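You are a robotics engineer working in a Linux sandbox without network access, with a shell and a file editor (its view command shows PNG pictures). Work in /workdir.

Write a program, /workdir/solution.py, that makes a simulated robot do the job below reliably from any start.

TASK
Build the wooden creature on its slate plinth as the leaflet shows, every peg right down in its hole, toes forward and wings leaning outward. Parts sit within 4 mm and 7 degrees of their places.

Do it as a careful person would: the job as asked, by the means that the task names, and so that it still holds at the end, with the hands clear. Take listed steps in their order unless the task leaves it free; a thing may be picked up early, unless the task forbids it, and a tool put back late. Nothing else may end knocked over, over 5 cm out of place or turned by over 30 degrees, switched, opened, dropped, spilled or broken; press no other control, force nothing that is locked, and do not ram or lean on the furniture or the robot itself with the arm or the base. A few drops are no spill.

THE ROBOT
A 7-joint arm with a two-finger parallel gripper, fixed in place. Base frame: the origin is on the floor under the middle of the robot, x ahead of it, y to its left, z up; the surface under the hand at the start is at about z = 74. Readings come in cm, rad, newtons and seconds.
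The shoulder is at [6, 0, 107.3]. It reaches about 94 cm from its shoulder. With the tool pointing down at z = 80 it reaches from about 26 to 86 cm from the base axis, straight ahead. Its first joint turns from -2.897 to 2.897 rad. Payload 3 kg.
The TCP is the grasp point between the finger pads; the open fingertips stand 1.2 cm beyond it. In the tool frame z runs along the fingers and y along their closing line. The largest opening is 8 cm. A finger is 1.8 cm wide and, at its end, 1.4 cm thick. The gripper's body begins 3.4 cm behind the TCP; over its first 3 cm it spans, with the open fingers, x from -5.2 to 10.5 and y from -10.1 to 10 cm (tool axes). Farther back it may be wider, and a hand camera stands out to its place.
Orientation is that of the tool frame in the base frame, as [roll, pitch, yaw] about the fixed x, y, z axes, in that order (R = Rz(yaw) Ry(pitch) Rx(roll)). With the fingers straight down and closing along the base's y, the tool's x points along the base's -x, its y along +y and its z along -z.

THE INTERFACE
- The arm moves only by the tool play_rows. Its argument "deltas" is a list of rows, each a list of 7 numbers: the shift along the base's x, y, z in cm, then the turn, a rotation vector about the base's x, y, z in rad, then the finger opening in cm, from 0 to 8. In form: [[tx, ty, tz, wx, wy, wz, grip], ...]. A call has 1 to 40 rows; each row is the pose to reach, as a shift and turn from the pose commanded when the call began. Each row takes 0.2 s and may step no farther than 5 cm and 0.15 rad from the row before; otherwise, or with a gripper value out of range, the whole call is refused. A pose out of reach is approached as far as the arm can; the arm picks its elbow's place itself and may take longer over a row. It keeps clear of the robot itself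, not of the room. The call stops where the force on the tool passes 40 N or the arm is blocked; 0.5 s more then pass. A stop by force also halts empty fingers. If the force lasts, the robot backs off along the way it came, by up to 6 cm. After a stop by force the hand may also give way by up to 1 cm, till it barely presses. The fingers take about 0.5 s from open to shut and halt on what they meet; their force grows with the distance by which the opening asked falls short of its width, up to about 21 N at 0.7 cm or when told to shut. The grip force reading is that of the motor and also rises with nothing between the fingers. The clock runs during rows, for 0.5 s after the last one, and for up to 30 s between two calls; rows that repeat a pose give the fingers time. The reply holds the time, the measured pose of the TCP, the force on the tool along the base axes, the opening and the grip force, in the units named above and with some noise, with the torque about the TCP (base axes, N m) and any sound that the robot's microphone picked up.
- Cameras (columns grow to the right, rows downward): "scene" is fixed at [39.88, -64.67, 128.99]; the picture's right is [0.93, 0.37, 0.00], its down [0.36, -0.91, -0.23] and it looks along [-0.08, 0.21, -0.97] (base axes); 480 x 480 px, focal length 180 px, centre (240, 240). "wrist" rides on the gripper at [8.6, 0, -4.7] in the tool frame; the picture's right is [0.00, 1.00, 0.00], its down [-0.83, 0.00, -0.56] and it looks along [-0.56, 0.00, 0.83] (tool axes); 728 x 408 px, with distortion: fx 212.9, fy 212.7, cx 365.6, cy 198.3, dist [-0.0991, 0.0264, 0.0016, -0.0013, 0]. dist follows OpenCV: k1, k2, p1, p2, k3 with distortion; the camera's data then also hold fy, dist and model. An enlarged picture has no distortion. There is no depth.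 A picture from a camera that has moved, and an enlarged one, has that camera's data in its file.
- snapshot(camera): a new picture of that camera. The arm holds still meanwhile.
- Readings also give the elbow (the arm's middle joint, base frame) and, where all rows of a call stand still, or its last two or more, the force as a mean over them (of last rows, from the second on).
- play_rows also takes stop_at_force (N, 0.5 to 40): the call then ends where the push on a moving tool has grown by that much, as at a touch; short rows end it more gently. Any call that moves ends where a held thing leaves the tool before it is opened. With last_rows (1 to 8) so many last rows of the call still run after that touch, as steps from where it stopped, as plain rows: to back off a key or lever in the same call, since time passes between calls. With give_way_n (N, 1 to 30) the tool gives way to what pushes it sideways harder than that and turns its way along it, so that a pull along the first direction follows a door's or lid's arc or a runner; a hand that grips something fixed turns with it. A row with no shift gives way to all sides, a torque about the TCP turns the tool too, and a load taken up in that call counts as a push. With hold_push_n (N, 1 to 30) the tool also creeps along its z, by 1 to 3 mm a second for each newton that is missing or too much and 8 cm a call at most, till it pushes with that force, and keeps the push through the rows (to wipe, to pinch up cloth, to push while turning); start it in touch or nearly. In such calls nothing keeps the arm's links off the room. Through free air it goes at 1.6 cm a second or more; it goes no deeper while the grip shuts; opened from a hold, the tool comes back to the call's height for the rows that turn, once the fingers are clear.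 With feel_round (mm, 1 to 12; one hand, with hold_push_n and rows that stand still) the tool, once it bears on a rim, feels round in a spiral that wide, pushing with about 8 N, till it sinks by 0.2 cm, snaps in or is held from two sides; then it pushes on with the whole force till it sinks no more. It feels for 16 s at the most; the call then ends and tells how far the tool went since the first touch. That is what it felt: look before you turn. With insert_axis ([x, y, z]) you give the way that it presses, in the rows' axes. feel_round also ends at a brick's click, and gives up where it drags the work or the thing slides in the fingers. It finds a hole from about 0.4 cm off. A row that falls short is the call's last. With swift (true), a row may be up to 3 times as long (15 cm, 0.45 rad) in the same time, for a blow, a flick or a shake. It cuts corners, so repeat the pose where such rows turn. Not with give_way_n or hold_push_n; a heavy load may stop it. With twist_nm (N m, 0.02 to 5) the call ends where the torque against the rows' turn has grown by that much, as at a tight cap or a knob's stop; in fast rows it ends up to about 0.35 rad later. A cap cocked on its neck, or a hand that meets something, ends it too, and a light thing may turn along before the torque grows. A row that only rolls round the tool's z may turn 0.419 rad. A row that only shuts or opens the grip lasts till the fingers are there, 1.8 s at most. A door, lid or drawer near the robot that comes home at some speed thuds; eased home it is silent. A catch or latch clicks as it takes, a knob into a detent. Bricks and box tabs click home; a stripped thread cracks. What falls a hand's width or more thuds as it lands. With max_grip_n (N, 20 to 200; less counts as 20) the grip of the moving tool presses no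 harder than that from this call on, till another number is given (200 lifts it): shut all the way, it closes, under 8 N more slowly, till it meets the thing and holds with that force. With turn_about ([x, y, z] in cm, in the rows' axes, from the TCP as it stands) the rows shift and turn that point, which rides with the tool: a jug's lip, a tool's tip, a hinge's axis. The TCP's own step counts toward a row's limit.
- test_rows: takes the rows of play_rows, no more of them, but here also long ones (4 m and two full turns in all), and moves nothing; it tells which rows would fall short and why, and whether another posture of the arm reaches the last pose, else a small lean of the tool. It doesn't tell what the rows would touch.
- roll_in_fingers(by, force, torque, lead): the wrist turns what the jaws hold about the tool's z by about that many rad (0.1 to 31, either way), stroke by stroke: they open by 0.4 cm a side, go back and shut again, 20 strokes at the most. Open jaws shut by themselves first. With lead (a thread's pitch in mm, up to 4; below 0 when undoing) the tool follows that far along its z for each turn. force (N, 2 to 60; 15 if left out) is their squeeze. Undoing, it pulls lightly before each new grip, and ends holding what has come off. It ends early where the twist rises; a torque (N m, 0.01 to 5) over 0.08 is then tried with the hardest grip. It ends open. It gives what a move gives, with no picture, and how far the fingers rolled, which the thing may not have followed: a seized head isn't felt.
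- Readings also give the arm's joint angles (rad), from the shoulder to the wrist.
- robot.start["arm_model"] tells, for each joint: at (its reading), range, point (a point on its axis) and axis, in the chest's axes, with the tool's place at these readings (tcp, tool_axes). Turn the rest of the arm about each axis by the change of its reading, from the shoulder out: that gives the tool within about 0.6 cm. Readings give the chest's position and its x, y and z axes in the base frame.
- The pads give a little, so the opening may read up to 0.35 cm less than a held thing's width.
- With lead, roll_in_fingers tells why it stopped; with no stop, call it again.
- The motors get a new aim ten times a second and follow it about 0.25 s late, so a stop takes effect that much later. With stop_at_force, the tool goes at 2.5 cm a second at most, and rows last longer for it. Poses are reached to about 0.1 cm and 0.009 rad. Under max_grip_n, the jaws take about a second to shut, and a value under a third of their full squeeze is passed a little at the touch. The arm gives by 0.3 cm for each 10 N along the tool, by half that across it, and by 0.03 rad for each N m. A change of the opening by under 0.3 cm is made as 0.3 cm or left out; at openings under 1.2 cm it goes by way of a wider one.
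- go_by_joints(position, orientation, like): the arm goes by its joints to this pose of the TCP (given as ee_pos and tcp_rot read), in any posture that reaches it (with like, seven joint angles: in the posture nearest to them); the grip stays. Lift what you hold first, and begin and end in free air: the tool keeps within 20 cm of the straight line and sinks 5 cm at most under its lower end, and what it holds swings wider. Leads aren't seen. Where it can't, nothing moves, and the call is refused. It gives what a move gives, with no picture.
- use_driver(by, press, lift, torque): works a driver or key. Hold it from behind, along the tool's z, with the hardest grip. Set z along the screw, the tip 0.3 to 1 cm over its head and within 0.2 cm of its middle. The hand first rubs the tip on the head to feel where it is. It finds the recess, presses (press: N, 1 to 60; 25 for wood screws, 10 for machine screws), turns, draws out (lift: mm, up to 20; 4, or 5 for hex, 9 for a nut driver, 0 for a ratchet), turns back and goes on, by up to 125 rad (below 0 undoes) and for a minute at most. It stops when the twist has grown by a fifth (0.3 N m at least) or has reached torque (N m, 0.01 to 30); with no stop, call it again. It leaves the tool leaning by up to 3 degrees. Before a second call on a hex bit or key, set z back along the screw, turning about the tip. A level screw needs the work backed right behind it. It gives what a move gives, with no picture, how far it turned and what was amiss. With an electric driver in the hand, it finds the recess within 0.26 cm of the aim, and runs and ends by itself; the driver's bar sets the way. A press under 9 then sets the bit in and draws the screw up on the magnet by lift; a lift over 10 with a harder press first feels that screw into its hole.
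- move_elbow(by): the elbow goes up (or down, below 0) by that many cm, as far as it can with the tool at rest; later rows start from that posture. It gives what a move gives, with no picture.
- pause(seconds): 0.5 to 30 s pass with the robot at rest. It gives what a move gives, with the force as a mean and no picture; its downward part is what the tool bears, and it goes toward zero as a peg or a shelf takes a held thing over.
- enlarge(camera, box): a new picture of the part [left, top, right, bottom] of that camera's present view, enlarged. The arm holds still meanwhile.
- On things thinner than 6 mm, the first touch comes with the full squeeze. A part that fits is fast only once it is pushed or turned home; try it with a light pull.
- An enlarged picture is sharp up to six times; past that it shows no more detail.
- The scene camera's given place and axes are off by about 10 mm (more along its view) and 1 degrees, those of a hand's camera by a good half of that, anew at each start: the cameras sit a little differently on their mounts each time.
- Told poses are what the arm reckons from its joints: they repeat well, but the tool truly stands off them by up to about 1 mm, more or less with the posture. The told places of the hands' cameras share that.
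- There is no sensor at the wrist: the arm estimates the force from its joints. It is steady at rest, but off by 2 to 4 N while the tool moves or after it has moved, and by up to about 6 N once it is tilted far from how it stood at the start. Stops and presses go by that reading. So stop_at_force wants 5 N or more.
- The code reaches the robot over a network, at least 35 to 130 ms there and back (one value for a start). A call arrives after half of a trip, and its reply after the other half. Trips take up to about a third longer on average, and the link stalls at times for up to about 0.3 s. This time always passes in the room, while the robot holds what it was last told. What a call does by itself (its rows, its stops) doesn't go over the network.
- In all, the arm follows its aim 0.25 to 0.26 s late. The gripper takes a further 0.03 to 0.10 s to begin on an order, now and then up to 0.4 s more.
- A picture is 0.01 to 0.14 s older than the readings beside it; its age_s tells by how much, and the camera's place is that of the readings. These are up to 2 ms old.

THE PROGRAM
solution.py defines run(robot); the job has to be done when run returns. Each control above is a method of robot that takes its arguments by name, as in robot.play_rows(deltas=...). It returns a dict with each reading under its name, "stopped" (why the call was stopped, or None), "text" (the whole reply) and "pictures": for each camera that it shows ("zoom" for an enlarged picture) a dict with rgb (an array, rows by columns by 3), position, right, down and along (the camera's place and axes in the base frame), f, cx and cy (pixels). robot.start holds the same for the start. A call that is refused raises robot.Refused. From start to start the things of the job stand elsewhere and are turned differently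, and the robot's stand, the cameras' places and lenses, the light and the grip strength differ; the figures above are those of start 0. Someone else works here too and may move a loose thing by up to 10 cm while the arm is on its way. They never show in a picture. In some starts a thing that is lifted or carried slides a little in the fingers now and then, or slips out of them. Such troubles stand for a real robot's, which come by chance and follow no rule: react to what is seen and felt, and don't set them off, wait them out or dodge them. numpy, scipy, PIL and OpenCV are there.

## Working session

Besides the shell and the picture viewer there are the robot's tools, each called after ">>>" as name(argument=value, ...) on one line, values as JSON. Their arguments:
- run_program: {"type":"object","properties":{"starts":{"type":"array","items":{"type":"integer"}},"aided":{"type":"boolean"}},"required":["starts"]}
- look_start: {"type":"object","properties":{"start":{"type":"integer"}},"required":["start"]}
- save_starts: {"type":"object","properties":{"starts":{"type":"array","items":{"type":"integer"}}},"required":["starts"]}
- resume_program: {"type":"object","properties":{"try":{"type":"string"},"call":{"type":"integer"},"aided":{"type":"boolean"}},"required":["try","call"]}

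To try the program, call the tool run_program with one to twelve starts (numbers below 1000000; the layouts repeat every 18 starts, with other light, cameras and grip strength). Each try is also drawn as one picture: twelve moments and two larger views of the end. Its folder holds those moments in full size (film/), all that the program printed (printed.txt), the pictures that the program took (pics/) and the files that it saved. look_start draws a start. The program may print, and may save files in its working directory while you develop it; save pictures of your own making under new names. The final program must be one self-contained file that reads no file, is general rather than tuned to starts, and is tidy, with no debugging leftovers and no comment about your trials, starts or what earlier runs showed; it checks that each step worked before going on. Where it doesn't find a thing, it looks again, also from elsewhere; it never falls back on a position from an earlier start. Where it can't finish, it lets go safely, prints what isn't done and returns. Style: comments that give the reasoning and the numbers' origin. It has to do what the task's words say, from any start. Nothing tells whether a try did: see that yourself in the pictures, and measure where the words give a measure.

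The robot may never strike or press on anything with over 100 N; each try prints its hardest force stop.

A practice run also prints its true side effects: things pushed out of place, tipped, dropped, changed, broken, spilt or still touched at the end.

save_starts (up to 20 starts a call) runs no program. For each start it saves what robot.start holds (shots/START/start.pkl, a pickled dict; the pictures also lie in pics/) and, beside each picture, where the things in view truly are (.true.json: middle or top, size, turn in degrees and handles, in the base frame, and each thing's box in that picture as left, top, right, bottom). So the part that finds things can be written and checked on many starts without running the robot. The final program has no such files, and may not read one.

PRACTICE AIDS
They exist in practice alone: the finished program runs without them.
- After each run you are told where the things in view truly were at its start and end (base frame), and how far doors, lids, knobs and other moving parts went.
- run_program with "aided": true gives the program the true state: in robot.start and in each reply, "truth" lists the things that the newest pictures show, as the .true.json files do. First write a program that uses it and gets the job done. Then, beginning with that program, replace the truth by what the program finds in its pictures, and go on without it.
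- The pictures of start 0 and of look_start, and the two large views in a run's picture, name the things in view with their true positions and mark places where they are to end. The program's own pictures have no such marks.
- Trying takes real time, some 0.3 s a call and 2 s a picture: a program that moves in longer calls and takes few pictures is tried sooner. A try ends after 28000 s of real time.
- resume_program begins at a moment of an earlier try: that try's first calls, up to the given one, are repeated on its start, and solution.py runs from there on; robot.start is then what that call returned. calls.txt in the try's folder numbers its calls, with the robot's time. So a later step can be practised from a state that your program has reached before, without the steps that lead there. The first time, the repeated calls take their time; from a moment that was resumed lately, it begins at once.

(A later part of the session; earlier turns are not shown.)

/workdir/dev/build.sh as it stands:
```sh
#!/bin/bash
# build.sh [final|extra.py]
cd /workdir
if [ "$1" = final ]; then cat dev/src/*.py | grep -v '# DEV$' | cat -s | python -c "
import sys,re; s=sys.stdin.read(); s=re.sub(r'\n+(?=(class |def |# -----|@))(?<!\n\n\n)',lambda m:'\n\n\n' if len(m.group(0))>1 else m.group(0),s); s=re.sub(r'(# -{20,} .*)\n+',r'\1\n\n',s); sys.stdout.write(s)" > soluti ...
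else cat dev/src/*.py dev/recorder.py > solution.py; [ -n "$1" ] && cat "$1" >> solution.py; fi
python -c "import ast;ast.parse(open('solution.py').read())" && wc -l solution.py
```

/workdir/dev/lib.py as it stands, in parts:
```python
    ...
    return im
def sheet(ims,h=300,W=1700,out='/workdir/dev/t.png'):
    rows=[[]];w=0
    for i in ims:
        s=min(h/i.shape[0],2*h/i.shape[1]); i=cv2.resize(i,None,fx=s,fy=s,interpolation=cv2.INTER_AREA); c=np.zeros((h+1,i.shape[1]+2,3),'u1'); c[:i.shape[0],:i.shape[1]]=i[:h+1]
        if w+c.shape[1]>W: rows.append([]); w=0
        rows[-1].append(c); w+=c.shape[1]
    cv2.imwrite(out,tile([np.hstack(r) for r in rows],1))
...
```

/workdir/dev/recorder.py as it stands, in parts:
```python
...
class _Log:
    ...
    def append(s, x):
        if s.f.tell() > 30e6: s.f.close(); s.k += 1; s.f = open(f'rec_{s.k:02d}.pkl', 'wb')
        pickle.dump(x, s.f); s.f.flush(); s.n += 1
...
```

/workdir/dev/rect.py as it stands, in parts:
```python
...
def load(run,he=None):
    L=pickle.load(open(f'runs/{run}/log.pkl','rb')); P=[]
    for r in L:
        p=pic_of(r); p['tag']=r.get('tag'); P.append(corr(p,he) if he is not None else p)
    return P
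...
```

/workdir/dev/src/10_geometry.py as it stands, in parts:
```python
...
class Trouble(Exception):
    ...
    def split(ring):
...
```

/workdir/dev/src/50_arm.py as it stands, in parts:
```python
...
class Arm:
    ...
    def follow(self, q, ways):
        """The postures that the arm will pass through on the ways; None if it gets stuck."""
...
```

```bash
cd /workdir; cat dev/stack.py; ls runs/041_start202 runs/041_start202/pics | head -20; ls runs/041_start202/pics | wc -l; cat runs/041_start202/printed.txt; sed -n 1,8p runs/041_start202/calls.txt
```

```text
import cv2,numpy as np,sys
a=[cv2.imread(f) for f in sys.argv[1:]]; W=max(x.shape[1] for x in a); cv2.imwrite('t.png',np.vstack([np.pad(x,((0,6),(0,W-x.shape[1]),(0,0))) for x in a]))
runs/041_start202:
calls.txt
film
film.png
pics
printed.txt
solution.py

runs/041_start202/pics:
000_scene.json
000_scene.png
000_wrist.json
000_wrist.png
004_zoom.json
004_zoom.png
009_zoom.json
009_zoom.png
013_zoom.json
013_zoom.png
017_zoom.json
516
Setback: the arm was stopped on its way (stopped in row 5: the held thing left the tool; the commanded pose is now the measured one)
Setback: the arm was stopped on its way (stopped in row 15: the held thing left the tool; the commanded pose is now the measured one)
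Setback: the arm was stopped on its way (stopped in row 6: the held thing left the tool; the commanded pose is now the measured one)
Setback: the arm was stopped on its way (stopped in row 4: the held thing left the tool; the commanded pose is now the measured one)
Setback: the arm was stopped on its way (stopped in row 26: the held thing left the tool; the commanded pose is now the measured one)
The creature is built.
1 0.8 s test_rows
2 3.5 s play_rows
3 4.4 s move_elbow
4 4.4 s enlarge
5 4.7 s test_rows
6 6.5 s play_rows
7 7.3 s move_elbow
8 7.3 s enlarge
```

View /workdir/runs/041_start202/film.png

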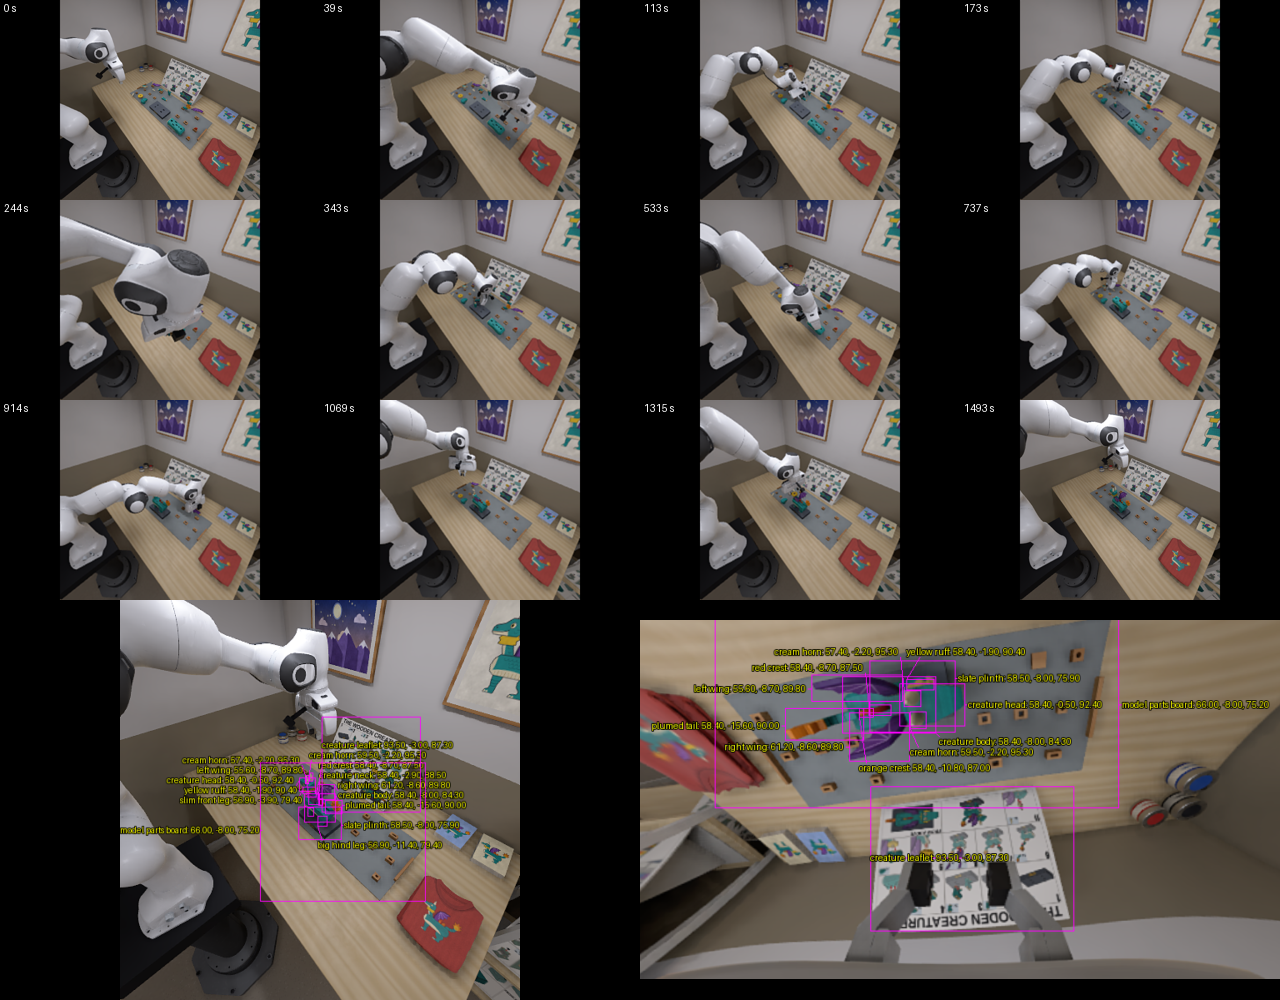

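```bash
cd /workdir; awk 'NF>4' runs/041_start202/calls.txt | head -5; cat runs/041_start202/pics/004_zoom.json; cat > dev/f1.py <<'EOF'
# f1.py RUNDIR...: last picture before each follow() (far views of the plinth), for runs without a log
import sys,json,glob,numpy as np,cv2
rows=[]
for d in sys.argv[1:]:
    fs=sorted(glob.glob(f'/workdir/runs/{d}/pics/*_zoom.json'),key=lambda f:int(f.split('/')[-1].split('_')[0]))
    J=[json.load(open(f)) for f in fs]; z=np.array([j['position'][2] for j in J])
    hi=(z>111)
    for k in np.flatnonzero(hi[1:]&~hi[:-1]):
        im=cv2.resize(cv2.imread(fs[k][:-4]+'png'),(364,204)); cv2.putText(im,d[-3:]+' '+fs[k].split('/')[-1][:-10],(5,18),0,0.6,(0,0,255),2); rows.append(im)
while len(rows)%4: rows.append(0*rows[0])
cv2.imwrite('/workdir/dev/t.png',np.vstack([np.hstack(rows[i:i+4]) for i in range(0,len(rows),4)]))
EOF
python dev/f1.py 041_start200 041_start201 041_start202 041_start203 041_start204 041_start205
```

```text
{"position": [53.85, -8.18, 102.7], "right": [-0.0011, 1.0, 0.0021], "down": [0.827, -0.0003, 0.5622], "along": [0.5622, 0.0023, -0.827], "f": 340.5, "cx": 375.2, "cy": 352.6, "age_s": 0.036}
```

View /workdir/dev/t.png

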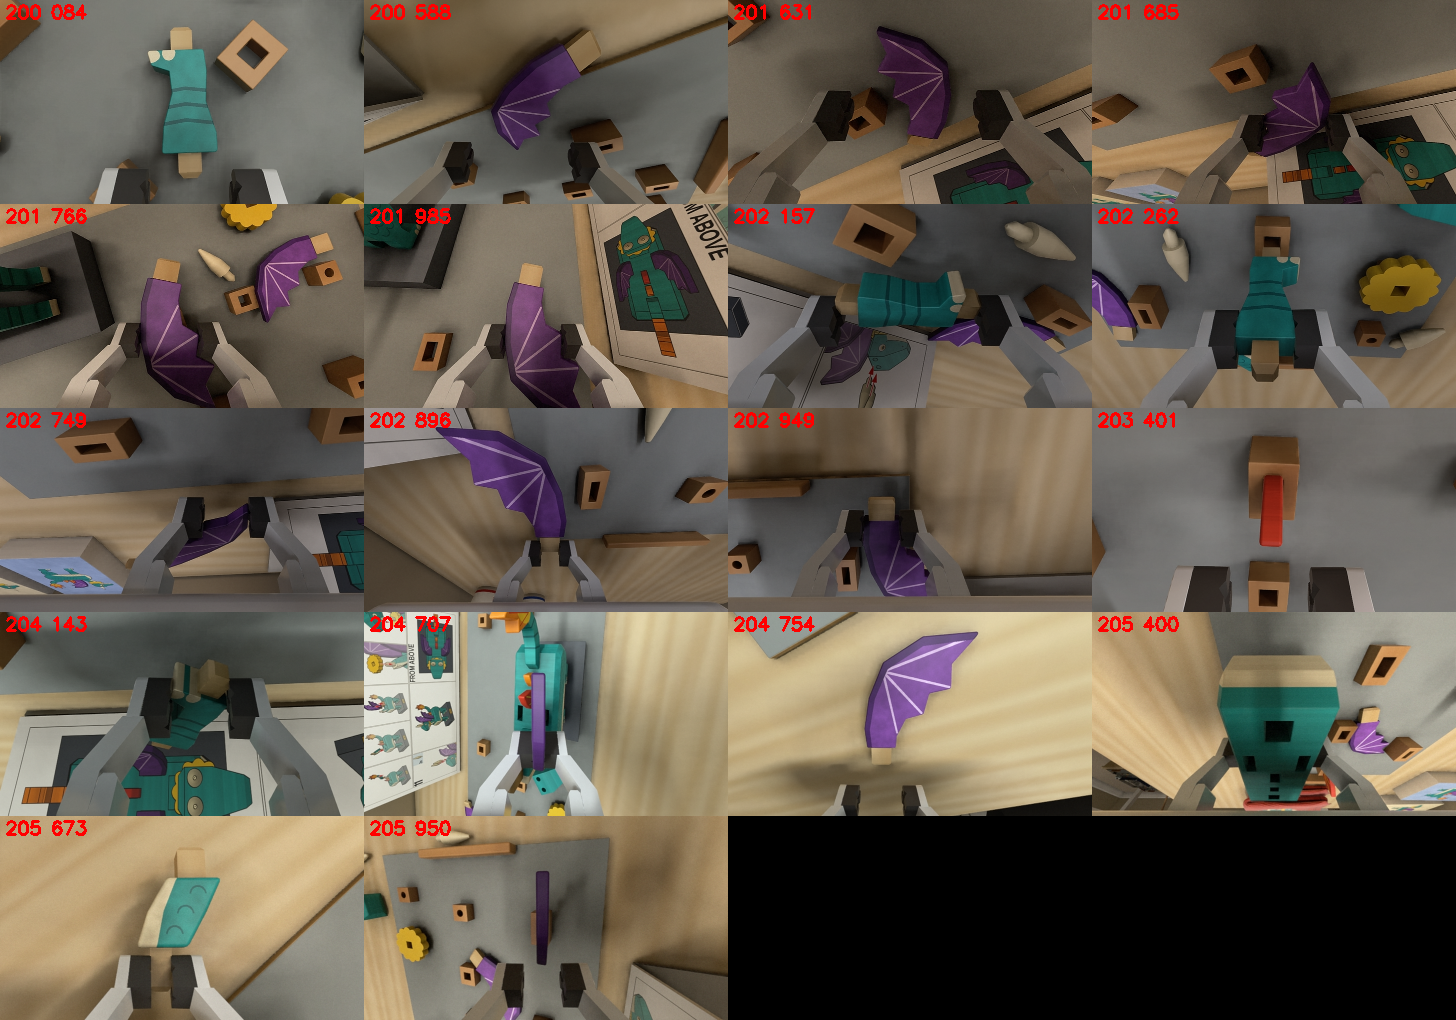

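>>> run_program(starts=[206,207,208,209,210,211])

```text
start 206: the program ran to its end; ended at 1451 s after 1055 calls; force stops 0; side effects: none; picture: runs/042_start206/film.png
truly, at the start (base frame, cm): slim front leg middle [73.2, 38.3, 75.3], turned 78.0 degrees; slim front leg middle [69.6, 58.9, 75.3], turned 135.0 degrees; big hind leg middle [66.3, 27.8, 78.0], turned 97.0 degrees; big hind leg middle [70.4, 10.4, 78.0], turned -72.0 degrees; creature body middle [56.0, 6.5, 77.1], turned -90.0 degrees; creature neck middle [78.3, 48.9, 75.8], turned -93.0 degrees; plumed tail middle [75.0, 11.2, 79.7], turned -90.0 degrees; red crest middle [65.0, -5.1, 77.1], turned -90.0 degrees; orange crest middle [56.0, -5.5, 76.6], turned -90.0 degrees; left wing middle [80.5, 8.8, 74.7], turned -46.0 degrees; right wing middle [65.9, 50.9, 76.2], turned -30.0 degrees; yellow ruff middle [56.0, 52.5, 75.9], turned -90.0 degrees; creature head middle [58.7, 40.9, 76.3], turned -38.0 degrees; cream horn middle [42.8, 58.1, 74.7], turned 116.0 degrees; cream horn middle [79.6, 44.0, 75.3], turned 18.0 degrees; slate plinth middle [58.5, 27.0, 75.9], turned -90.0 degrees
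truly, at the end (base frame, cm): slim front leg middle [56.9, 31.1, 79.4], turned -90.0 degrees; big hind leg middle [56.9, 23.5, 79.4], turned -90.0 degrees; creature body middle [58.4, 26.9, 84.3], turned -90.0 degrees; creature neck middle [58.4, 32.0, 88.5], turned -90.0 degrees; plumed tail middle [58.5, 19.3, 90.0], turned -90.0 degrees; red crest middle [58.4, 26.2, 87.5], turned -91.0 degrees; orange crest middle [58.5, 24.1, 87.0], turned -90.0 degrees; left wing middle [55.6, 26.2, 89.8], turned -90.0 degrees; right wing middle [61.3, 26.3, 89.8], turned -90.0 degrees; yellow ruff middle [58.4, 33.0, 90.4], turned -90.0 degrees; creature head middle [58.4, 34.4, 92.4], turned -90.0 degrees; cream horn middle [57.4, 32.7, 95.3], turned 55.0 degrees; cream horn middle [59.5, 32.7, 95.3], turned 55.0 degrees; slate plinth middle [58.5, 27.0, 75.9], turned -90.0 degrees; model parts board middle [66.0, 27.0, 75.2], turned -90.0 degrees; creature leaflet middle [93.5, 32.0, 87.3], turned -90.0 degrees
Setback: the head is not where it was
The creature is built.

start 207: the program ran to its end; ended at 1313 s after 1068 calls; force stops 0; side effects: none; picture: runs/042_start207/film.png
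truly, at the start (base frame, cm): slim front leg middle [68.7, 11.1, 75.3], turned 72.0 degrees; slim front leg middle [67.5, 22.0, 75.3], turned 116.0 degrees; big hind leg middle [76.5, 4.9, 78.0], turned 96.0 degrees; big hind leg middle [69.8, -18.4, 78.0], turned 97.0 degrees; creature body middle [56.0, -18.6, 77.1], turned -90.0 degrees; creature neck middle [80.2, 18.2, 75.8], turned -5.0 degrees; plumed tail middle [75.0, -13.8, 79.7], turned -90.0 degrees; red crest middle [65.0, -30.1, 77.1], turned -90.0 degrees; left wing middle [74.6, -28.0, 76.5], turned -66.0 degrees; right wing middle [70.4, 29.2, 75.9], turned 116.0 degrees; yellow ruff middle [56.0, 27.5, 75.9], turned -90.0 degrees; creature head middle [41.4, 25.2, 75.7], turned -15.0 degrees; cream horn middle [56.7, 16.2, 75.3], turned 14.0 degrees; cream horn middle [65.4, 37.0, 75.3], turned -103.0 degrees; folded red t-shirt middle [60.0, -51.5, 77.1], turned -89.0 degrees; folded red t-shirt middle [61.0, -51.1, 75.0], turned -91.0 degrees
truly, at the end (base frame, cm): creature body middle [58.5, 2.0, 84.3], turned -90.0 degrees; creature neck middle [58.5, 7.0, 88.5], turned -91.0 degrees; plumed tail middle [58.5, -5.7, 90.0], turned -90.0 degrees; red crest middle [58.5, 1.2, 87.5], turned -90.0 degrees; orange crest middle [58.5, -0.9, 87.0], turned -90.0 degrees; left wing middle [55.7, 1.2, 89.8], turned -90.0 degrees; right wing middle [61.3, 1.3, 89.8], turned -90.0 degrees; yellow ruff middle [58.6, 7.9, 90.4], turned -90.0 degrees; creature head middle [58.6, 9.3, 92.4], turned -90.0 degrees; cream horn middle [59.6, 7.5, 95.3], turned -25.0 degrees; cream horn middle [57.5, 7.6, 95.3], turned 9.0 degrees; slate plinth middle [58.5, 2.0, 75.9], turned -90.0 degrees; model parts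 board middle [65.9, 2.0, 75.2], turned -90.0 degrees; creature leaflet middle [93.5, 7.0, 87.3], turned -90.0 degrees
Setback: the arm was stopped on its way (stopped in row 32: the held thing left the tool; the commanded pose is now the measured one)
The creature is built.

start 208: the program ran to its end; ended at 1359 s after 1060 calls; force stops 0; side effects: none; picture: runs/042_start208/film.png
truly, at the start (base frame, cm): slim front leg middle [73.8, -9.1, 75.3], turned 34.0 degrees; slim front leg middle [71.4, 13.5, 75.3], turned 78.0 degrees; big hind leg middle [67.8, -12.9, 78.0], turned -145.0 degrees; big hind leg middle [69.5, -21.6, 78.0], turned 83.0 degrees; creature body middle [56.0, -28.5, 77.1], turned -90.0 degrees; creature neck middle [64.4, 29.2, 78.1], turned -90.0 degrees; plumed tail middle [75.0, -23.8, 79.7], turned -90.0 degrees; red crest middle [65.0, -40.1, 77.1], turned -90.0 degrees; orange crest middle [56.0, -40.5, 76.6], turned -90.0 degrees; left wing middle [77.1, -33.2, 76.1], turned 97.0 degrees; right wing middle [79.6, 20.9, 74.9], turned -6.0 degrees; yellow ruff middle [56.0, 17.5, 75.9], turned -90.0 degrees; creature head middle [50.1, 6.8, 76.1], turned -69.0 degrees; cream horn middle [59.6, 25.0, 75.3], turned -69.0 degrees; cream horn middle [66.1, 10.7, 75.3], turned -87.0 degrees; slate plinth middle [58.5, -8.0, 75.9], turned -90.0 degrees
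truly, at the end (base frame, cm): slim front leg middle [57.0, -3.9, 79.4], turned -90.0 degrees; big hind leg middle [57.0, -11.5, 79.4], turned -90.0 degrees; creature body middle [58.5, -8.1, 84.3], turned -90.0 degrees; creature neck middle [58.5, -3.0, 88.5], turned -90.0 degrees; plumed tail middle [58.5, -15.8, 90.0], turned -90.0 degrees; red crest middle [58.5, -8.8, 87.5], turned -90.0 degrees; orange crest middle [58.5, -10.9, 87.0], turned -90.0 degrees; left wing middle [55.7, -8.7, 89.8], turned -90.0 degrees; right wing middle [61.3, -8.8, 89.8], turned -90.0 degrees; yellow ruff middle [58.5, -2.1, 90.4], turned -90.0 degrees; creature head middle [58.5, -0.6, 92.4], turned -90.0 degrees; cream horn middle [59.6, -2.3, 95.3], turned -15.0 degrees; cream horn middle [57.5, -2.3, 95.3], turned 39.0 degrees; slate plinth middle [58.5, -8.0, 75.9], turned -90.0 degrees; model parts board middle [66.0, -8.0, 75.2], turned -90.0 degrees; creature leaflet middle [93.2, -1.7, 87.3], turned -90.0 degrees
Setback: the arm was stopped on its way (stopped in row 20: the held thing left the tool; the commanded pose is now the measured one)
The creature is built.

start 209: the program ran to its end; ended at 1380 s after 1051 calls; force stops 0; side effects: none; picture: runs/042_start209/film.png
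truly, at the start (base frame, cm): slim front leg middle [71.4, -3.9, 75.3], turned -171.0 degrees; slim front leg middle [68.8, 36.7, 74.7], turned -100.0 degrees; big hind leg middle [69.7, 2.1, 78.0], turned -124.0 degrees; big hind leg middle [77.8, 0.4, 78.0], turned 44.0 degrees; creature body middle [56.0, -23.5, 77.1], turned -90.0 degrees; creature neck middle [72.6, 16.1, 75.8], turned -18.0 degrees; plumed tail middle [75.0, -18.8, 79.7], turned -90.0 degrees; red crest middle [65.0, -35.1, 77.1], turned -90.0 degrees; left wing middle [72.1, -30.1, 76.1], turned -107.0 degrees; right wing middle [77.5, 25.2, 75.1], turned 150.0 degrees; yellow ruff middle [56.0, 22.5, 75.9], turned -90.0 degrees; creature head middle [49.7, 35.4, 76.1], turned -82.0 degrees; cream horn middle [59.1, 28.0, 75.3], turned 141.0 degrees; cream horn middle [70.9, 26.9, 75.3], turned -134.0 degrees; slate plinth middle [58.5, -3.0, 75.9], turned -90.0 degrees
truly, at the end (base frame, cm): slim front leg middle [60.0, 1.1, 79.4], turned -90.0 degrees; slim front leg middle [57.0, 1.1, 79.4], turned -90.0 degrees; big hind leg middle [57.0, -6.4, 79.4], turned -90.0 degrees; creature body middle [58.5, -3.1, 84.3], turned -90.0 degrees; creature neck middle [58.5, 2.0, 88.5], turned -90.0 degrees; plumed tail middle [58.5, -10.7, 90.0], turned -90.0 degrees; red crest middle [58.5, -3.8, 87.5], turned -89.0 degrees; orange crest middle [58.5, -5.9, 87.0], turned -90.0 degrees; left wing middle [55.7, -3.8, 89.8], turned -90.0 degrees; right wing middle [61.3, -3.8, 89.8], turned -90.0 degrees; yellow ruff middle [58.5, 3.0, 90.4], turned -90.0 degrees; creature head middle [58.5, 4.4, 92.4], turned -90.0 degrees; cream horn middle [59.6, 2.7, 95.3], turned -50.0 degrees; cream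 horn middle [57.5, 2.7, 95.3], turned 18.0 degrees; slate plinth middle [58.5, -3.0, 75.9], turned -90.0 degrees; model parts board middle [66.0, -3.0, 75.2], turned -90.0 degrees
Setback: the head is not where it was
The creature is built.

start 210: the program ran to its end; ended at 1264 s after 982 calls; force stops 0; side effects: none; picture: runs/042_start210/film.png
truly, at the start (base frame, cm): slim front leg middle [69.9, -20.3, 75.3], turned 20.0 degrees; slim front leg middle [75.8, 21.1, 75.3], turned 65.0 degrees; big hind leg middle [78.8, 1.6, 78.0], turned -37.0 degrees; big hind leg middle [67.4, -2.8, 78.0], turned -19.0 degrees; creature body middle [56.0, -23.6, 77.1], turned -90.0 degrees; creature neck middle [69.4, 30.3, 75.8], turned 175.0 degrees; plumed tail middle [75.0, -18.8, 79.7], turned -90.0 degrees; red crest middle [65.0, -35.1, 77.1], turned -90.0 degrees; orange crest middle [56.0, -35.6, 76.6], turned -90.0 degrees; left wing middle [70.9, -32.3, 74.9], turned 22.0 degrees; right wing middle [79.7, 34.5, 75.3], turned -129.0 degrees; yellow ruff middle [56.0, 22.5, 75.9], turned -90.0 degrees; creature head middle [59.3, 15.4, 76.3], turned -12.0 degrees; cream horn middle [34.6, 13.2, 74.7], turned 126.0 degrees; slate plinth middle [58.5, -3.0, 75.9], turned -90.0 degrees; model parts board middle [66.0, -3.0, 75.2], turned -90.0 degrees
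truly, at the end (base frame, cm): big hind leg middle [57.0, -6.5, 79.4], turned -90.0 degrees; creature body middle [58.5, -3.1, 84.3], turned -90.0 degrees; creature neck middle [58.5, 2.0, 88.5], turned -90.0 degrees; plumed tail middle [58.5, -10.7, 90.0], turned -90.0 degrees; red crest middle [58.5, -3.8, 87.5], turned -89.0 degrees; orange crest middle [58.5, -5.9, 87.0], turned -90.0 degrees; left wing middle [55.6, -3.7, 89.8], turned -90.0 degrees; right wing middle [61.3, -3.7, 89.8], turned -90.0 degrees; yellow ruff middle [58.4, 2.9, 90.4], turned -90.0 degrees; creature head middle [58.5, 4.4, 92.4], turned -90.0 degrees; cream horn middle [57.4, 2.7, 95.3], turned 135.0 degrees; cream horn middle [59.5, 2.7, 95.3], turned -34.0 degrees; slate plinth middle [58.5, -3.0, 75.9], turned -90.0 degrees; model parts board middle [66.0, -3.0, 75.2], turned -90.0 degrees
The creature is built.

start 211: the program ran to its end; ended at 1406 s after 1066 calls; force stops 0; side effects: none; picture: runs/042_start211/film.png
truly, at the start (base frame, cm): slim front leg middle [68.7, 8.6, 75.3], turned -111.0 degrees; slim front leg middle [67.0, 21.8, 75.3], turned -28.0 degrees; big hind leg middle [67.1, -6.5, 78.0], turned 63.0 degrees; big hind leg middle [73.3, -2.8, 78.0], turned -144.0 degrees; creature body middle [56.0, -18.5, 77.1], turned -90.0 degrees; creature neck middle [79.7, 18.1, 75.8], turned -135.0 degrees; plumed tail middle [75.0, -13.8, 79.7], turned -90.0 degrees; red crest middle [65.0, -30.1, 77.1], turned -90.0 degrees; orange crest middle [56.0, -30.5, 76.6], turned -90.0 degrees; left wing middle [71.3, -24.5, 75.7], turned -170.0 degrees; right wing middle [78.9, 28.0, 75.1], turned -80.0 degrees; yellow ruff middle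 [56.0, 27.5, 75.9], turned -90.0 degrees; creature head middle [47.6, 34.4, 75.7], turned -176.0 degrees; cream horn middle [56.1, 39.7, 75.3], turned 91.0 degrees; slate plinth middle [58.5, 2.0, 75.9], turned -90.0 degrees; model parts board middle [66.0, 2.0, 75.2], turned -90.0 degrees
truly, at the end (base frame, cm): big hind leg middle [57.1, -1.4, 79.4], turned -90.0 degrees; creature body middle [58.5, 2.0, 84.3], turned -90.0 degrees; creature neck middle [58.5, 7.0, 88.5], turned -90.0 degrees; plumed tail middle [58.6, -5.7, 90.0], turned -90.0 degrees; red crest middle [58.6, 1.3, 87.5], turned -90.0 degrees; orange crest middle [58.6, -0.8, 87.0], turned -90.0 degrees; left wing middle [55.7, 1.3, 89.8], turned -90.0 degrees; right wing middle [61.4, 1.4, 89.8], turned -90.0 degrees; yellow ruff middle [58.6, 8.0, 90.4], turned -90.0 degrees; creature head middle [58.6, 9.4, 92.4], turned -90.0 degrees; cream horn middle [59.6, 7.7, 95.3], turned -116.0 degrees; cream horn middle [57.5, 7.7, 95.3], turned 8.0 degrees; slate plinth middle [58.6, 2.1, 75.9], turned -90.0 degrees; model parts board middle [66.1, 2.1, 75.2], turned -90.0 degrees; creature leaflet middle [93.5, 7.0, 87.3], turned -90.0 degrees
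Setback: the arm was stopped on its way (stopped in row 6: the held thing left the tool; the commanded pose is now the measured one)
Setback: the arm finds no way in
Setback: the arm finds no way in
Setback: the left wing did not come up freely
The creature is built.
```

```bash
cd /workdir; md5sum solution.py
```

```text
28685f6bd52207825d6646c229be86d2  solution.py
```

>>> run_program(starts=[212,213,214,215,216,217])

```text
start 212: the program ran to its end; ended at 1207 s after 953 calls; force stops 0; side effects: none; picture: runs/043_start212/film.png
truly, at the start (base frame, cm): slim front leg middle [79.8, -2.8, 75.3], turned -100.0 degrees; slim front leg middle [66.8, 24.1, 75.3], turned -100.0 degrees; big hind leg middle [74.0, 6.1, 78.0], turned -166.0 degrees; big hind leg middle [72.9, -0.5, 78.0], turned -54.0 degrees; creature body middle [56.0, -13.5, 77.1], turned -90.0 degrees; creature neck middle [61.7, 27.7, 75.8], turned 89.0 degrees; plumed tail middle [75.0, -8.8, 79.7], turned -90.0 degrees; red crest middle [65.0, -25.1, 77.1], turned -90.0 degrees; left wing middle [66.7, -10.1, 75.8], turned 28.0 degrees; right wing middle [80.4, 28.3, 75.3], turned 173.0 degrees; yellow ruff middle [56.0, 32.5, 75.9], turned -90.0 degrees; creature head middle [54.1, 22.0, 76.3], turned -114.0 degrees; cream horn middle [51.9, 45.8, 75.0], turned -5.0 degrees; cream horn middle [79.7, 36.0, 75.3], turned 2.0 degrees; folded red t-shirt middle [60.0, -46.4, 77.1], turned -89.0 degrees; folded red t-shirt middle [61.0, -46.0, 75.0], turned -91.0 degrees
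truly, at the end (base frame, cm): slim front leg middle [57.0, 11.1, 79.4], turned -90.0 degrees; big hind leg middle [57.0, 3.5, 79.4], turned -90.0 degrees; creature body middle [58.4, 6.9, 84.3], turned -90.0 degrees; creature neck middle [58.5, 12.0, 88.5], turned -90.0 degrees; plumed tail middle [58.4, -0.8, 90.0], turned -90.0 degrees; red crest middle [58.4, 6.1, 87.5], turned -90.0 degrees; orange crest middle [58.4, 4.1, 87.0], turned -91.0 degrees; left wing middle [55.6, 6.2, 89.8], turned -90.0 degrees; right wing middle [61.3, 6.2, 89.8], turned -90.0 degrees; yellow ruff middle [58.5, 12.9, 90.4], turned -90.0 degrees; creature head middle [58.5, 14.4, 92.4], turned -90.0 degrees; cream horn middle [59.5, 12.7, 95.3], turned -138.0 degrees; cream horn middle [57.4, 12.7, 95.3], turned 37.0 degrees; slate plinth middle [58.5, 7.0, 75.9], turned -90.0 degrees; model parts board middle [66.0, 7.0, 75.2], turned -90.0 degrees; creature leaflet middle [93.5, 12.0, 87.3], turned -90.0 degrees
The creature is built.

start 213: the program ran to its end; ended at 1203 s after 928 calls; force stops 0; side effects: none; picture: runs/043_start213/film.png
truly, at the start (base frame, cm): slim front leg middle [71.5, 0.1, 75.3], turned -130.0 degrees; slim front leg middle [61.2, 15.9, 75.3], turned 156.0 degrees; big hind leg middle [67.7, -18.7, 78.0], turned 86.0 degrees; big hind leg middle [68.2, -10.5, 78.0], turned -11.0 degrees; creature body middle [56.0, -23.5, 77.1], turned -90.0 degrees; creature neck middle [72.7, 15.6, 75.8], turned 150.0 degrees; plumed tail middle [75.0, -18.8, 79.7], turned -90.0 degrees; red crest middle [65.0, -35.1, 77.1], turned -90.0 degrees; orange crest middle [56.0, -35.6, 76.6], turned -90.0 degrees; left wing middle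 [81.5, -28.0, 74.6], turned -134.0 degrees; right wing middle [62.3, 26.1, 75.1], turned -13.0 degrees; yellow ruff middle [56.0, 22.5, 75.9], turned -90.0 degrees; creature head middle [45.4, 12.0, 75.7], turned -136.0 degrees; cream horn middle [55.3, 16.1, 75.3], turned 165.0 degrees; cream horn middle [80.8, 33.1, 75.3], turned 152.0 degrees; slate plinth middle [58.5, -3.0, 75.9], turned -90.0 degrees
truly, at the end (base frame, cm): slim front leg middle [57.0, 1.1, 79.4], turned -89.0 degrees; big hind leg middle [57.0, -6.5, 79.4], turned -89.0 degrees; creature body middle [58.5, -3.1, 84.3], turned -90.0 degrees; plumed tail middle [58.6, -10.7, 90.0], turned -90.0 degrees; red crest middle [58.5, -3.8, 87.5], turned -90.0 degrees; orange crest middle [58.5, -5.9, 87.0], turned -90.0 degrees; left wing middle [55.7, -3.8, 89.8], turned -90.0 degrees; right wing middle [61.4, -3.7, 89.8], turned -90.0 degrees; yellow ruff middle [58.5, 2.9, 90.4], turned -90.0 degrees; creature head middle [58.5, 4.4, 92.4], turned -90.0 degrees; cream horn middle [59.6, 2.7, 95.3], turned -135.0 degrees; cream horn middle [57.5, 2.6, 95.3], turned 51.0 degrees; slate plinth middle [58.5, -3.0, 75.9], turned -90.0 degrees; model parts board middle [66.0, -3.0, 75.2], turned -90.0 degrees; creature leaflet middle [93.1, 3.1, 87.3], turned -90.0 degrees
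Setback: the neck is no longer where it was
The creature is built.

start 214: the program ran to its end; ended at 1437 s after 1059 calls; force stops 0; side effects: none; picture: runs/043_start214/film.png
truly, at the start (base frame, cm): slim front leg middle [44.9, -58.6, 75.3], turned 120.0 degrees; slim front leg middle [69.0, -45.1, 75.3], turned -110.0 degrees; big hind leg middle [54.0, -49.4, 78.0], turned -125.0 degrees; big hind leg middle [41.8, -50.5, 78.0], turned 45.0 degrees; creature body middle [22.9, -56.3, 77.1], turned -135.0 degrees; creature neck middle [77.7, -35.0, 75.8], turned 21.0 degrees; plumed tail middle [39.7, -66.4, 79.7], turned -135.0 degrees; red crest middle [21.1, -70.8, 77.1], turned -135.0 degrees; left wing middle [28.6, -73.0, 76.0], turned -139.0 degrees; right wing middle [76.0, -23.2, 75.6], turned -29.0 degrees; yellow ruff middle [55.5, -23.7, 75.9], turned -135.0 degrees; creature head middle [37.3, -13.5, 75.7], turned 22.0 degrees; cream horn middle [64.5, -16.4, 75.3], turned 161.0 degrees
truly, at the end (base frame, cm): big hind leg middle [35.8, -44.9, 79.4], turned -135.0 degrees; creature body middle [39.3, -43.5, 84.3], turned -135.0 degrees; creature neck middle [42.8, -39.9, 88.5], turned -135.0 degrees; plumed tail middle [33.9, -49.0, 90.0], turned -135.0 degrees; red crest middle [38.8, -44.0, 87.5], turned -135.0 degrees; orange crest middle [37.3, -45.5, 87.0], turned -135.0 degrees; left wing middle [36.8, -42.0, 89.8], turned -135.0 degrees; right wing middle [40.8, -46.0, 89.8], turned -135.0 degrees; yellow ruff middle [43.5, -39.3, 90.4], turned -135.0 degrees; creature head middle [44.5, -38.2, 92.4], turned -135.0 degrees; cream horn middle [44.1, -40.1, 95.3], turned -75.0 degrees; cream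 horn middle [42.6, -38.6, 95.3], turned -3.0 degrees; slate plinth middle [39.3, -43.5, 75.9], turned -135.0 degrees; model parts board middle [44.6, -48.8, 75.2], turned -135.0 degrees
Setback: the front leg is no longer where it was
Setback: the arm finds no way in
The creature is built.

start 215: the program ran to its end; ended at 702 s after 114 calls; force stops 0; side effects: none; picture: runs/043_start215/film.png
truly, at the start (base frame, cm): slim front leg middle [75.1, 0.4, 75.3], turned 85.0 degrees; slim front leg middle [70.3, 36.1, 75.3], turned -86.0 degrees; big hind leg middle [69.3, -3.0, 78.0], turned 49.0 degrees; big hind leg middle [71.5, 10.2, 78.0], turned -10.0 degrees; creature body middle [56.0, -13.6, 77.1], turned -90.0 degrees; creature neck middle [70.4, 40.9, 75.8], turned -69.0 degrees; plumed tail middle [75.0, -8.8, 79.7], turned -90.0 degrees; red crest middle [65.0, -25.1, 77.1], turned -90.0 degrees; orange crest middle [56.0, -25.6, 76.6], turned -90.0 degrees; left wing middle [72.6, -15.5, 74.9], turned -34.0 degrees; right wing middle [81.5, 44.8, 75.2], turned -61.0 degrees; yellow ruff middle [56.0, 32.5, 75.9], turned -90.0 degrees; creature head middle [38.8, 32.5, 75.7], turned -122.0 degrees; cream horn middle [49.3, 21.2, 74.7], turned -78.0 degrees
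truly, at the end (base frame, cm): slim front leg middle [75.1, 0.4, 75.3], turned 85.0 degrees; slim front leg middle [65.0, 28.9, 78.1], turned 91.0 degrees; big hind leg middle [69.3, -3.0, 78.0], turned 49.0 degrees; big hind leg middle [71.5, 10.2, 78.0], turned -10.0 degrees; creature body middle [56.0, -13.5, 77.1], turned -90.0 degrees; creature neck middle [70.4, 40.9, 75.8], turned -69.0 degrees; plumed tail middle [75.0, -8.9, 79.7], turned -90.0 degrees; left wing middle [72.6, -15.5, 74.9], turned -34.0 degrees; right wing middle [81.5, 44.8, 75.2], turned -61.0 degrees; yellow ruff middle [56.0, 32.5, 75.9], turned -90.0 degrees; creature head middle [38.8, 32.5, 75.7], turned -122.0 degrees; slate plinth middle [58.5, 7.0, 75.9], turned -90.0 degrees; model parts board middle [66.0, 7.0, 75.2], turned -90.0 degrees; creature leaflet middle [93.5, 12.0, 87.3], turned -90.0 degrees
Setback: the camera can't get near enough
Setback: the camera can't get near enough
Setback: the camera can't get near enough
Setback: the camera can't get near enough
Setback: the camera can't get near enough
Setback: the camera can't get near enough
Setback: the camera can't get near enough
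Setback: the camera can't get near enough
Setback: the camera can't get near enough
Setback: the camera can't get near enough
Setback: the camera can't get near enough
Setback: the camera can't get near enough
Setback: the camera can't get near enough
Setback: the camera can't get near enough
Setback: the camera can't get near enough
Setback: the camera can't get near enough
Setback: the camera can't get near enough
Setback: the camera can't get near enough
Setback: the camera can't get near enough
Setback: the camera can't get near enough
Setback: the camera can't get near enough
Setback: the camera can't get near enough
Setback: the camera can't get near enough
Setback: the camera can't get near enough
Setback: the camera can't get near enough
The hand could not be withdrawn: the arm finds no way
Not built in: front leg, front leg, hind leg, hind leg, body, red crest, orange crest, tail, neck, left wing, right wing, ruff, head, horn, horn.

start 216: the program ran to its end; ended at 1434 s after 1059 calls; force stops 1, the hardest at 40 N; side effects: none; picture: runs/043_start216/film.png
truly, at the start (base frame, cm): slim front leg middle [61.7, -46.9, 75.3], turned 62.0 degrees; slim front leg middle [72.5, -28.7, 75.3], turned -36.0 degrees; big hind leg middle [44.8, -51.7, 78.0], turned -11.0 degrees; big hind leg middle [53.5, -51.5, 78.0], turned -81.0 degrees; creature body middle [26.5, -52.7, 77.1], turned -135.0 degrees; creature neck middle [73.5, -20.5, 75.8], turned 63.0 degrees; plumed tail middle [43.2, -62.8, 79.7], turned -135.0 degrees; red crest middle [24.7, -67.3, 77.1], turned -135.0 degrees; orange crest middle [18.0, -61.2, 76.6], turned -135.0 degrees; left wing middle [28.5, -69.9, 74.9], turned 63.0 degrees; right wing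 middle [82.0, -24.4, 75.1], turned 143.0 degrees; yellow ruff middle [59.0, -20.2, 75.9], turned -135.0 degrees; creature head middle [35.6, -12.4, 75.7], turned -110.0 degrees; cream horn middle [41.0, -25.6, 74.7], turned -20.0 degrees; cream horn middle [64.1, -33.2, 75.3], turned -168.0 degrees; folded red t-shirt middle [6.0, -78.8, 77.1], turned -134.0 degrees
truly, at the end (base frame, cm): big hind leg middle [39.2, -41.4, 79.4], turned -134.0 degrees; big hind leg middle [41.3, -43.5, 79.4], turned -134.0 degrees; creature body middle [42.7, -40.0, 84.3], turned -135.0 degrees; creature neck middle [46.2, -36.4, 88.5], turned -135.0 degrees; plumed tail middle [37.3, -45.5, 90.0], turned -135.0 degrees; red crest middle [42.2, -40.5, 87.5], turned -134.0 degrees; orange crest middle [40.7, -42.0, 87.0], turned -135.0 degrees; left wing middle [40.2, -38.6, 89.8], turned -135.0 degrees; right wing middle [44.2, -42.5, 89.8], turned -135.0 degrees; yellow ruff middle [46.9, -35.8, 90.4], turned -135.0 degrees; creature head middle [47.9, -34.7, 92.4], turned -134.0 degrees; cream horn middle [47.5, -36.7, 95.3], turned -144.0 degrees; cream horn middle [46.0, -35.2, 95.3], turned -35.0 degrees; slate plinth middle [42.7, -40.0, 75.9], turned -135.0 degrees; model parts board middle [48.0, -45.3, 75.2], turned -135.0 degrees; creature leaflet middle [71.0, -61.2, 87.3], turned -135.0 degrees
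Setback: the hand was jolted as it closed on the red crest
The creature is built.

start 217: the program ran to its end; ended at 2267 s after 1508 calls; force stops 0; side effects: none; picture: runs/043_start217/film.png
truly, at the start (base frame, cm): slim front leg middle [70.0, 7.7, 75.3], turned 116.0 degrees; slim front leg middle [82.7, 42.1, 75.0], turned -170.0 degrees; big hind leg middle [65.8, 18.2, 78.0], turned 94.0 degrees; big hind leg middle [79.8, -5.1, 78.0], turned -34.0 degrees; creature body middle [56.0, -8.6, 77.1], turned -90.0 degrees; creature neck middle [68.6, 37.1, 75.8], turned 179.0 degrees; plumed tail middle [75.0, -3.8, 79.7], turned -90.0 degrees; red crest middle [65.0, -20.1, 77.1], turned -90.0 degrees; orange crest middle [56.0, -20.6, 76.6], turned -90.0 degrees; left wing middle [70.1, -16.0, 74.9], turned 0.0 degrees; right wing middle [71.7, 50.9, 75.0], turned -135.0 degrees; yellow ruff middle [56.0, 37.5, 75.9], turned -90.0 degrees; creature head middle [55.5, 50.8, 76.1], turned -138.0 degrees; cream horn middle [45.2, 26.7, 74.7], turned 67.0 degrees; cream horn middle [79.4, 48.4, 75.3], turned 46.0 degrees; slate plinth middle [58.5, 12.0, 75.9], turned -90.0 degrees
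truly, at the end (base frame, cm): slim front leg middle [60.6, 15.8, 79.4], turned -83.0 degrees; slim front leg middle [57.6, 15.4, 79.4], turned -83.0 degrees; big hind leg middle [58.5, 7.9, 79.4], turned -83.0 degrees; creature body middle [59.6, 11.5, 84.3], turned -83.0 degrees; creature neck middle [59.0, 16.5, 88.5], turned -83.0 degrees; plumed tail middle [60.6, 3.9, 90.0], turned -83.0 degrees; red crest middle [59.7, 10.8, 87.5], turned -83.0 degrees; orange crest middle [59.9, 8.7, 87.0], turned -83.0 degrees; left wing middle [56.9, 10.6, 89.8], turned -83.0 degrees; right wing middle [62.5, 11.3, 89.8], turned -83.0 degrees; yellow ruff middle [58.9, 17.4, 90.4], turned -83.0 degrees; creature head middle [58.7, 18.9, 92.4], turned -83.0 degrees; cream horn middle [57.9, 17.0, 95.3], turned 57.0 degrees; cream horn middle [59.9, 17.3, 95.3], turned -10.0 degrees; slate plinth middle [59.6, 11.5, 75.9], turned -83.0 degrees; model parts board middle [66.0, 12.0, 75.2], turned -90.0 degrees
Setback: the arm was stopped on its way (stopped in row 5: the held thing left the tool; the commanded pose is now the measured one)
Setback: the arm was stopped on its way (stopped in row 23: the held thing left the tool; the commanded pose is now the measured one)
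Setback: the arm was stopped on its way (stopped in row 4: the held thing left the tool; the commanded pose is now the measured one)
Setback: the hind leg slipped out of the fingers
Setback: the arm was stopped on its way (stopped in row 6: the held thing left the tool; the commanded pose is now the measured one)
The creature is built.
```

```bash
cd /workdir; tail -14 runs/043_start215/calls.txt; python dev/f1.py 043_start217 043_start216; dev/build.sh
```

```text
101 380.3 s test_rows
102 401.9 s test_rows
103 424.2 s test_rows
104 448.3 s test_rows
105 472.8 s test_rows
106 497.7 s test_rows
107 523.3 s test_rows
108 548.4 s test_rows
109 573.7 s test_rows
110 598.6 s test_rows
111 624.2 s test_rows
112 650.0 s test_rows
113 675.5 s test_rows
114 702.3 s test_rows
2728 solution.py
```

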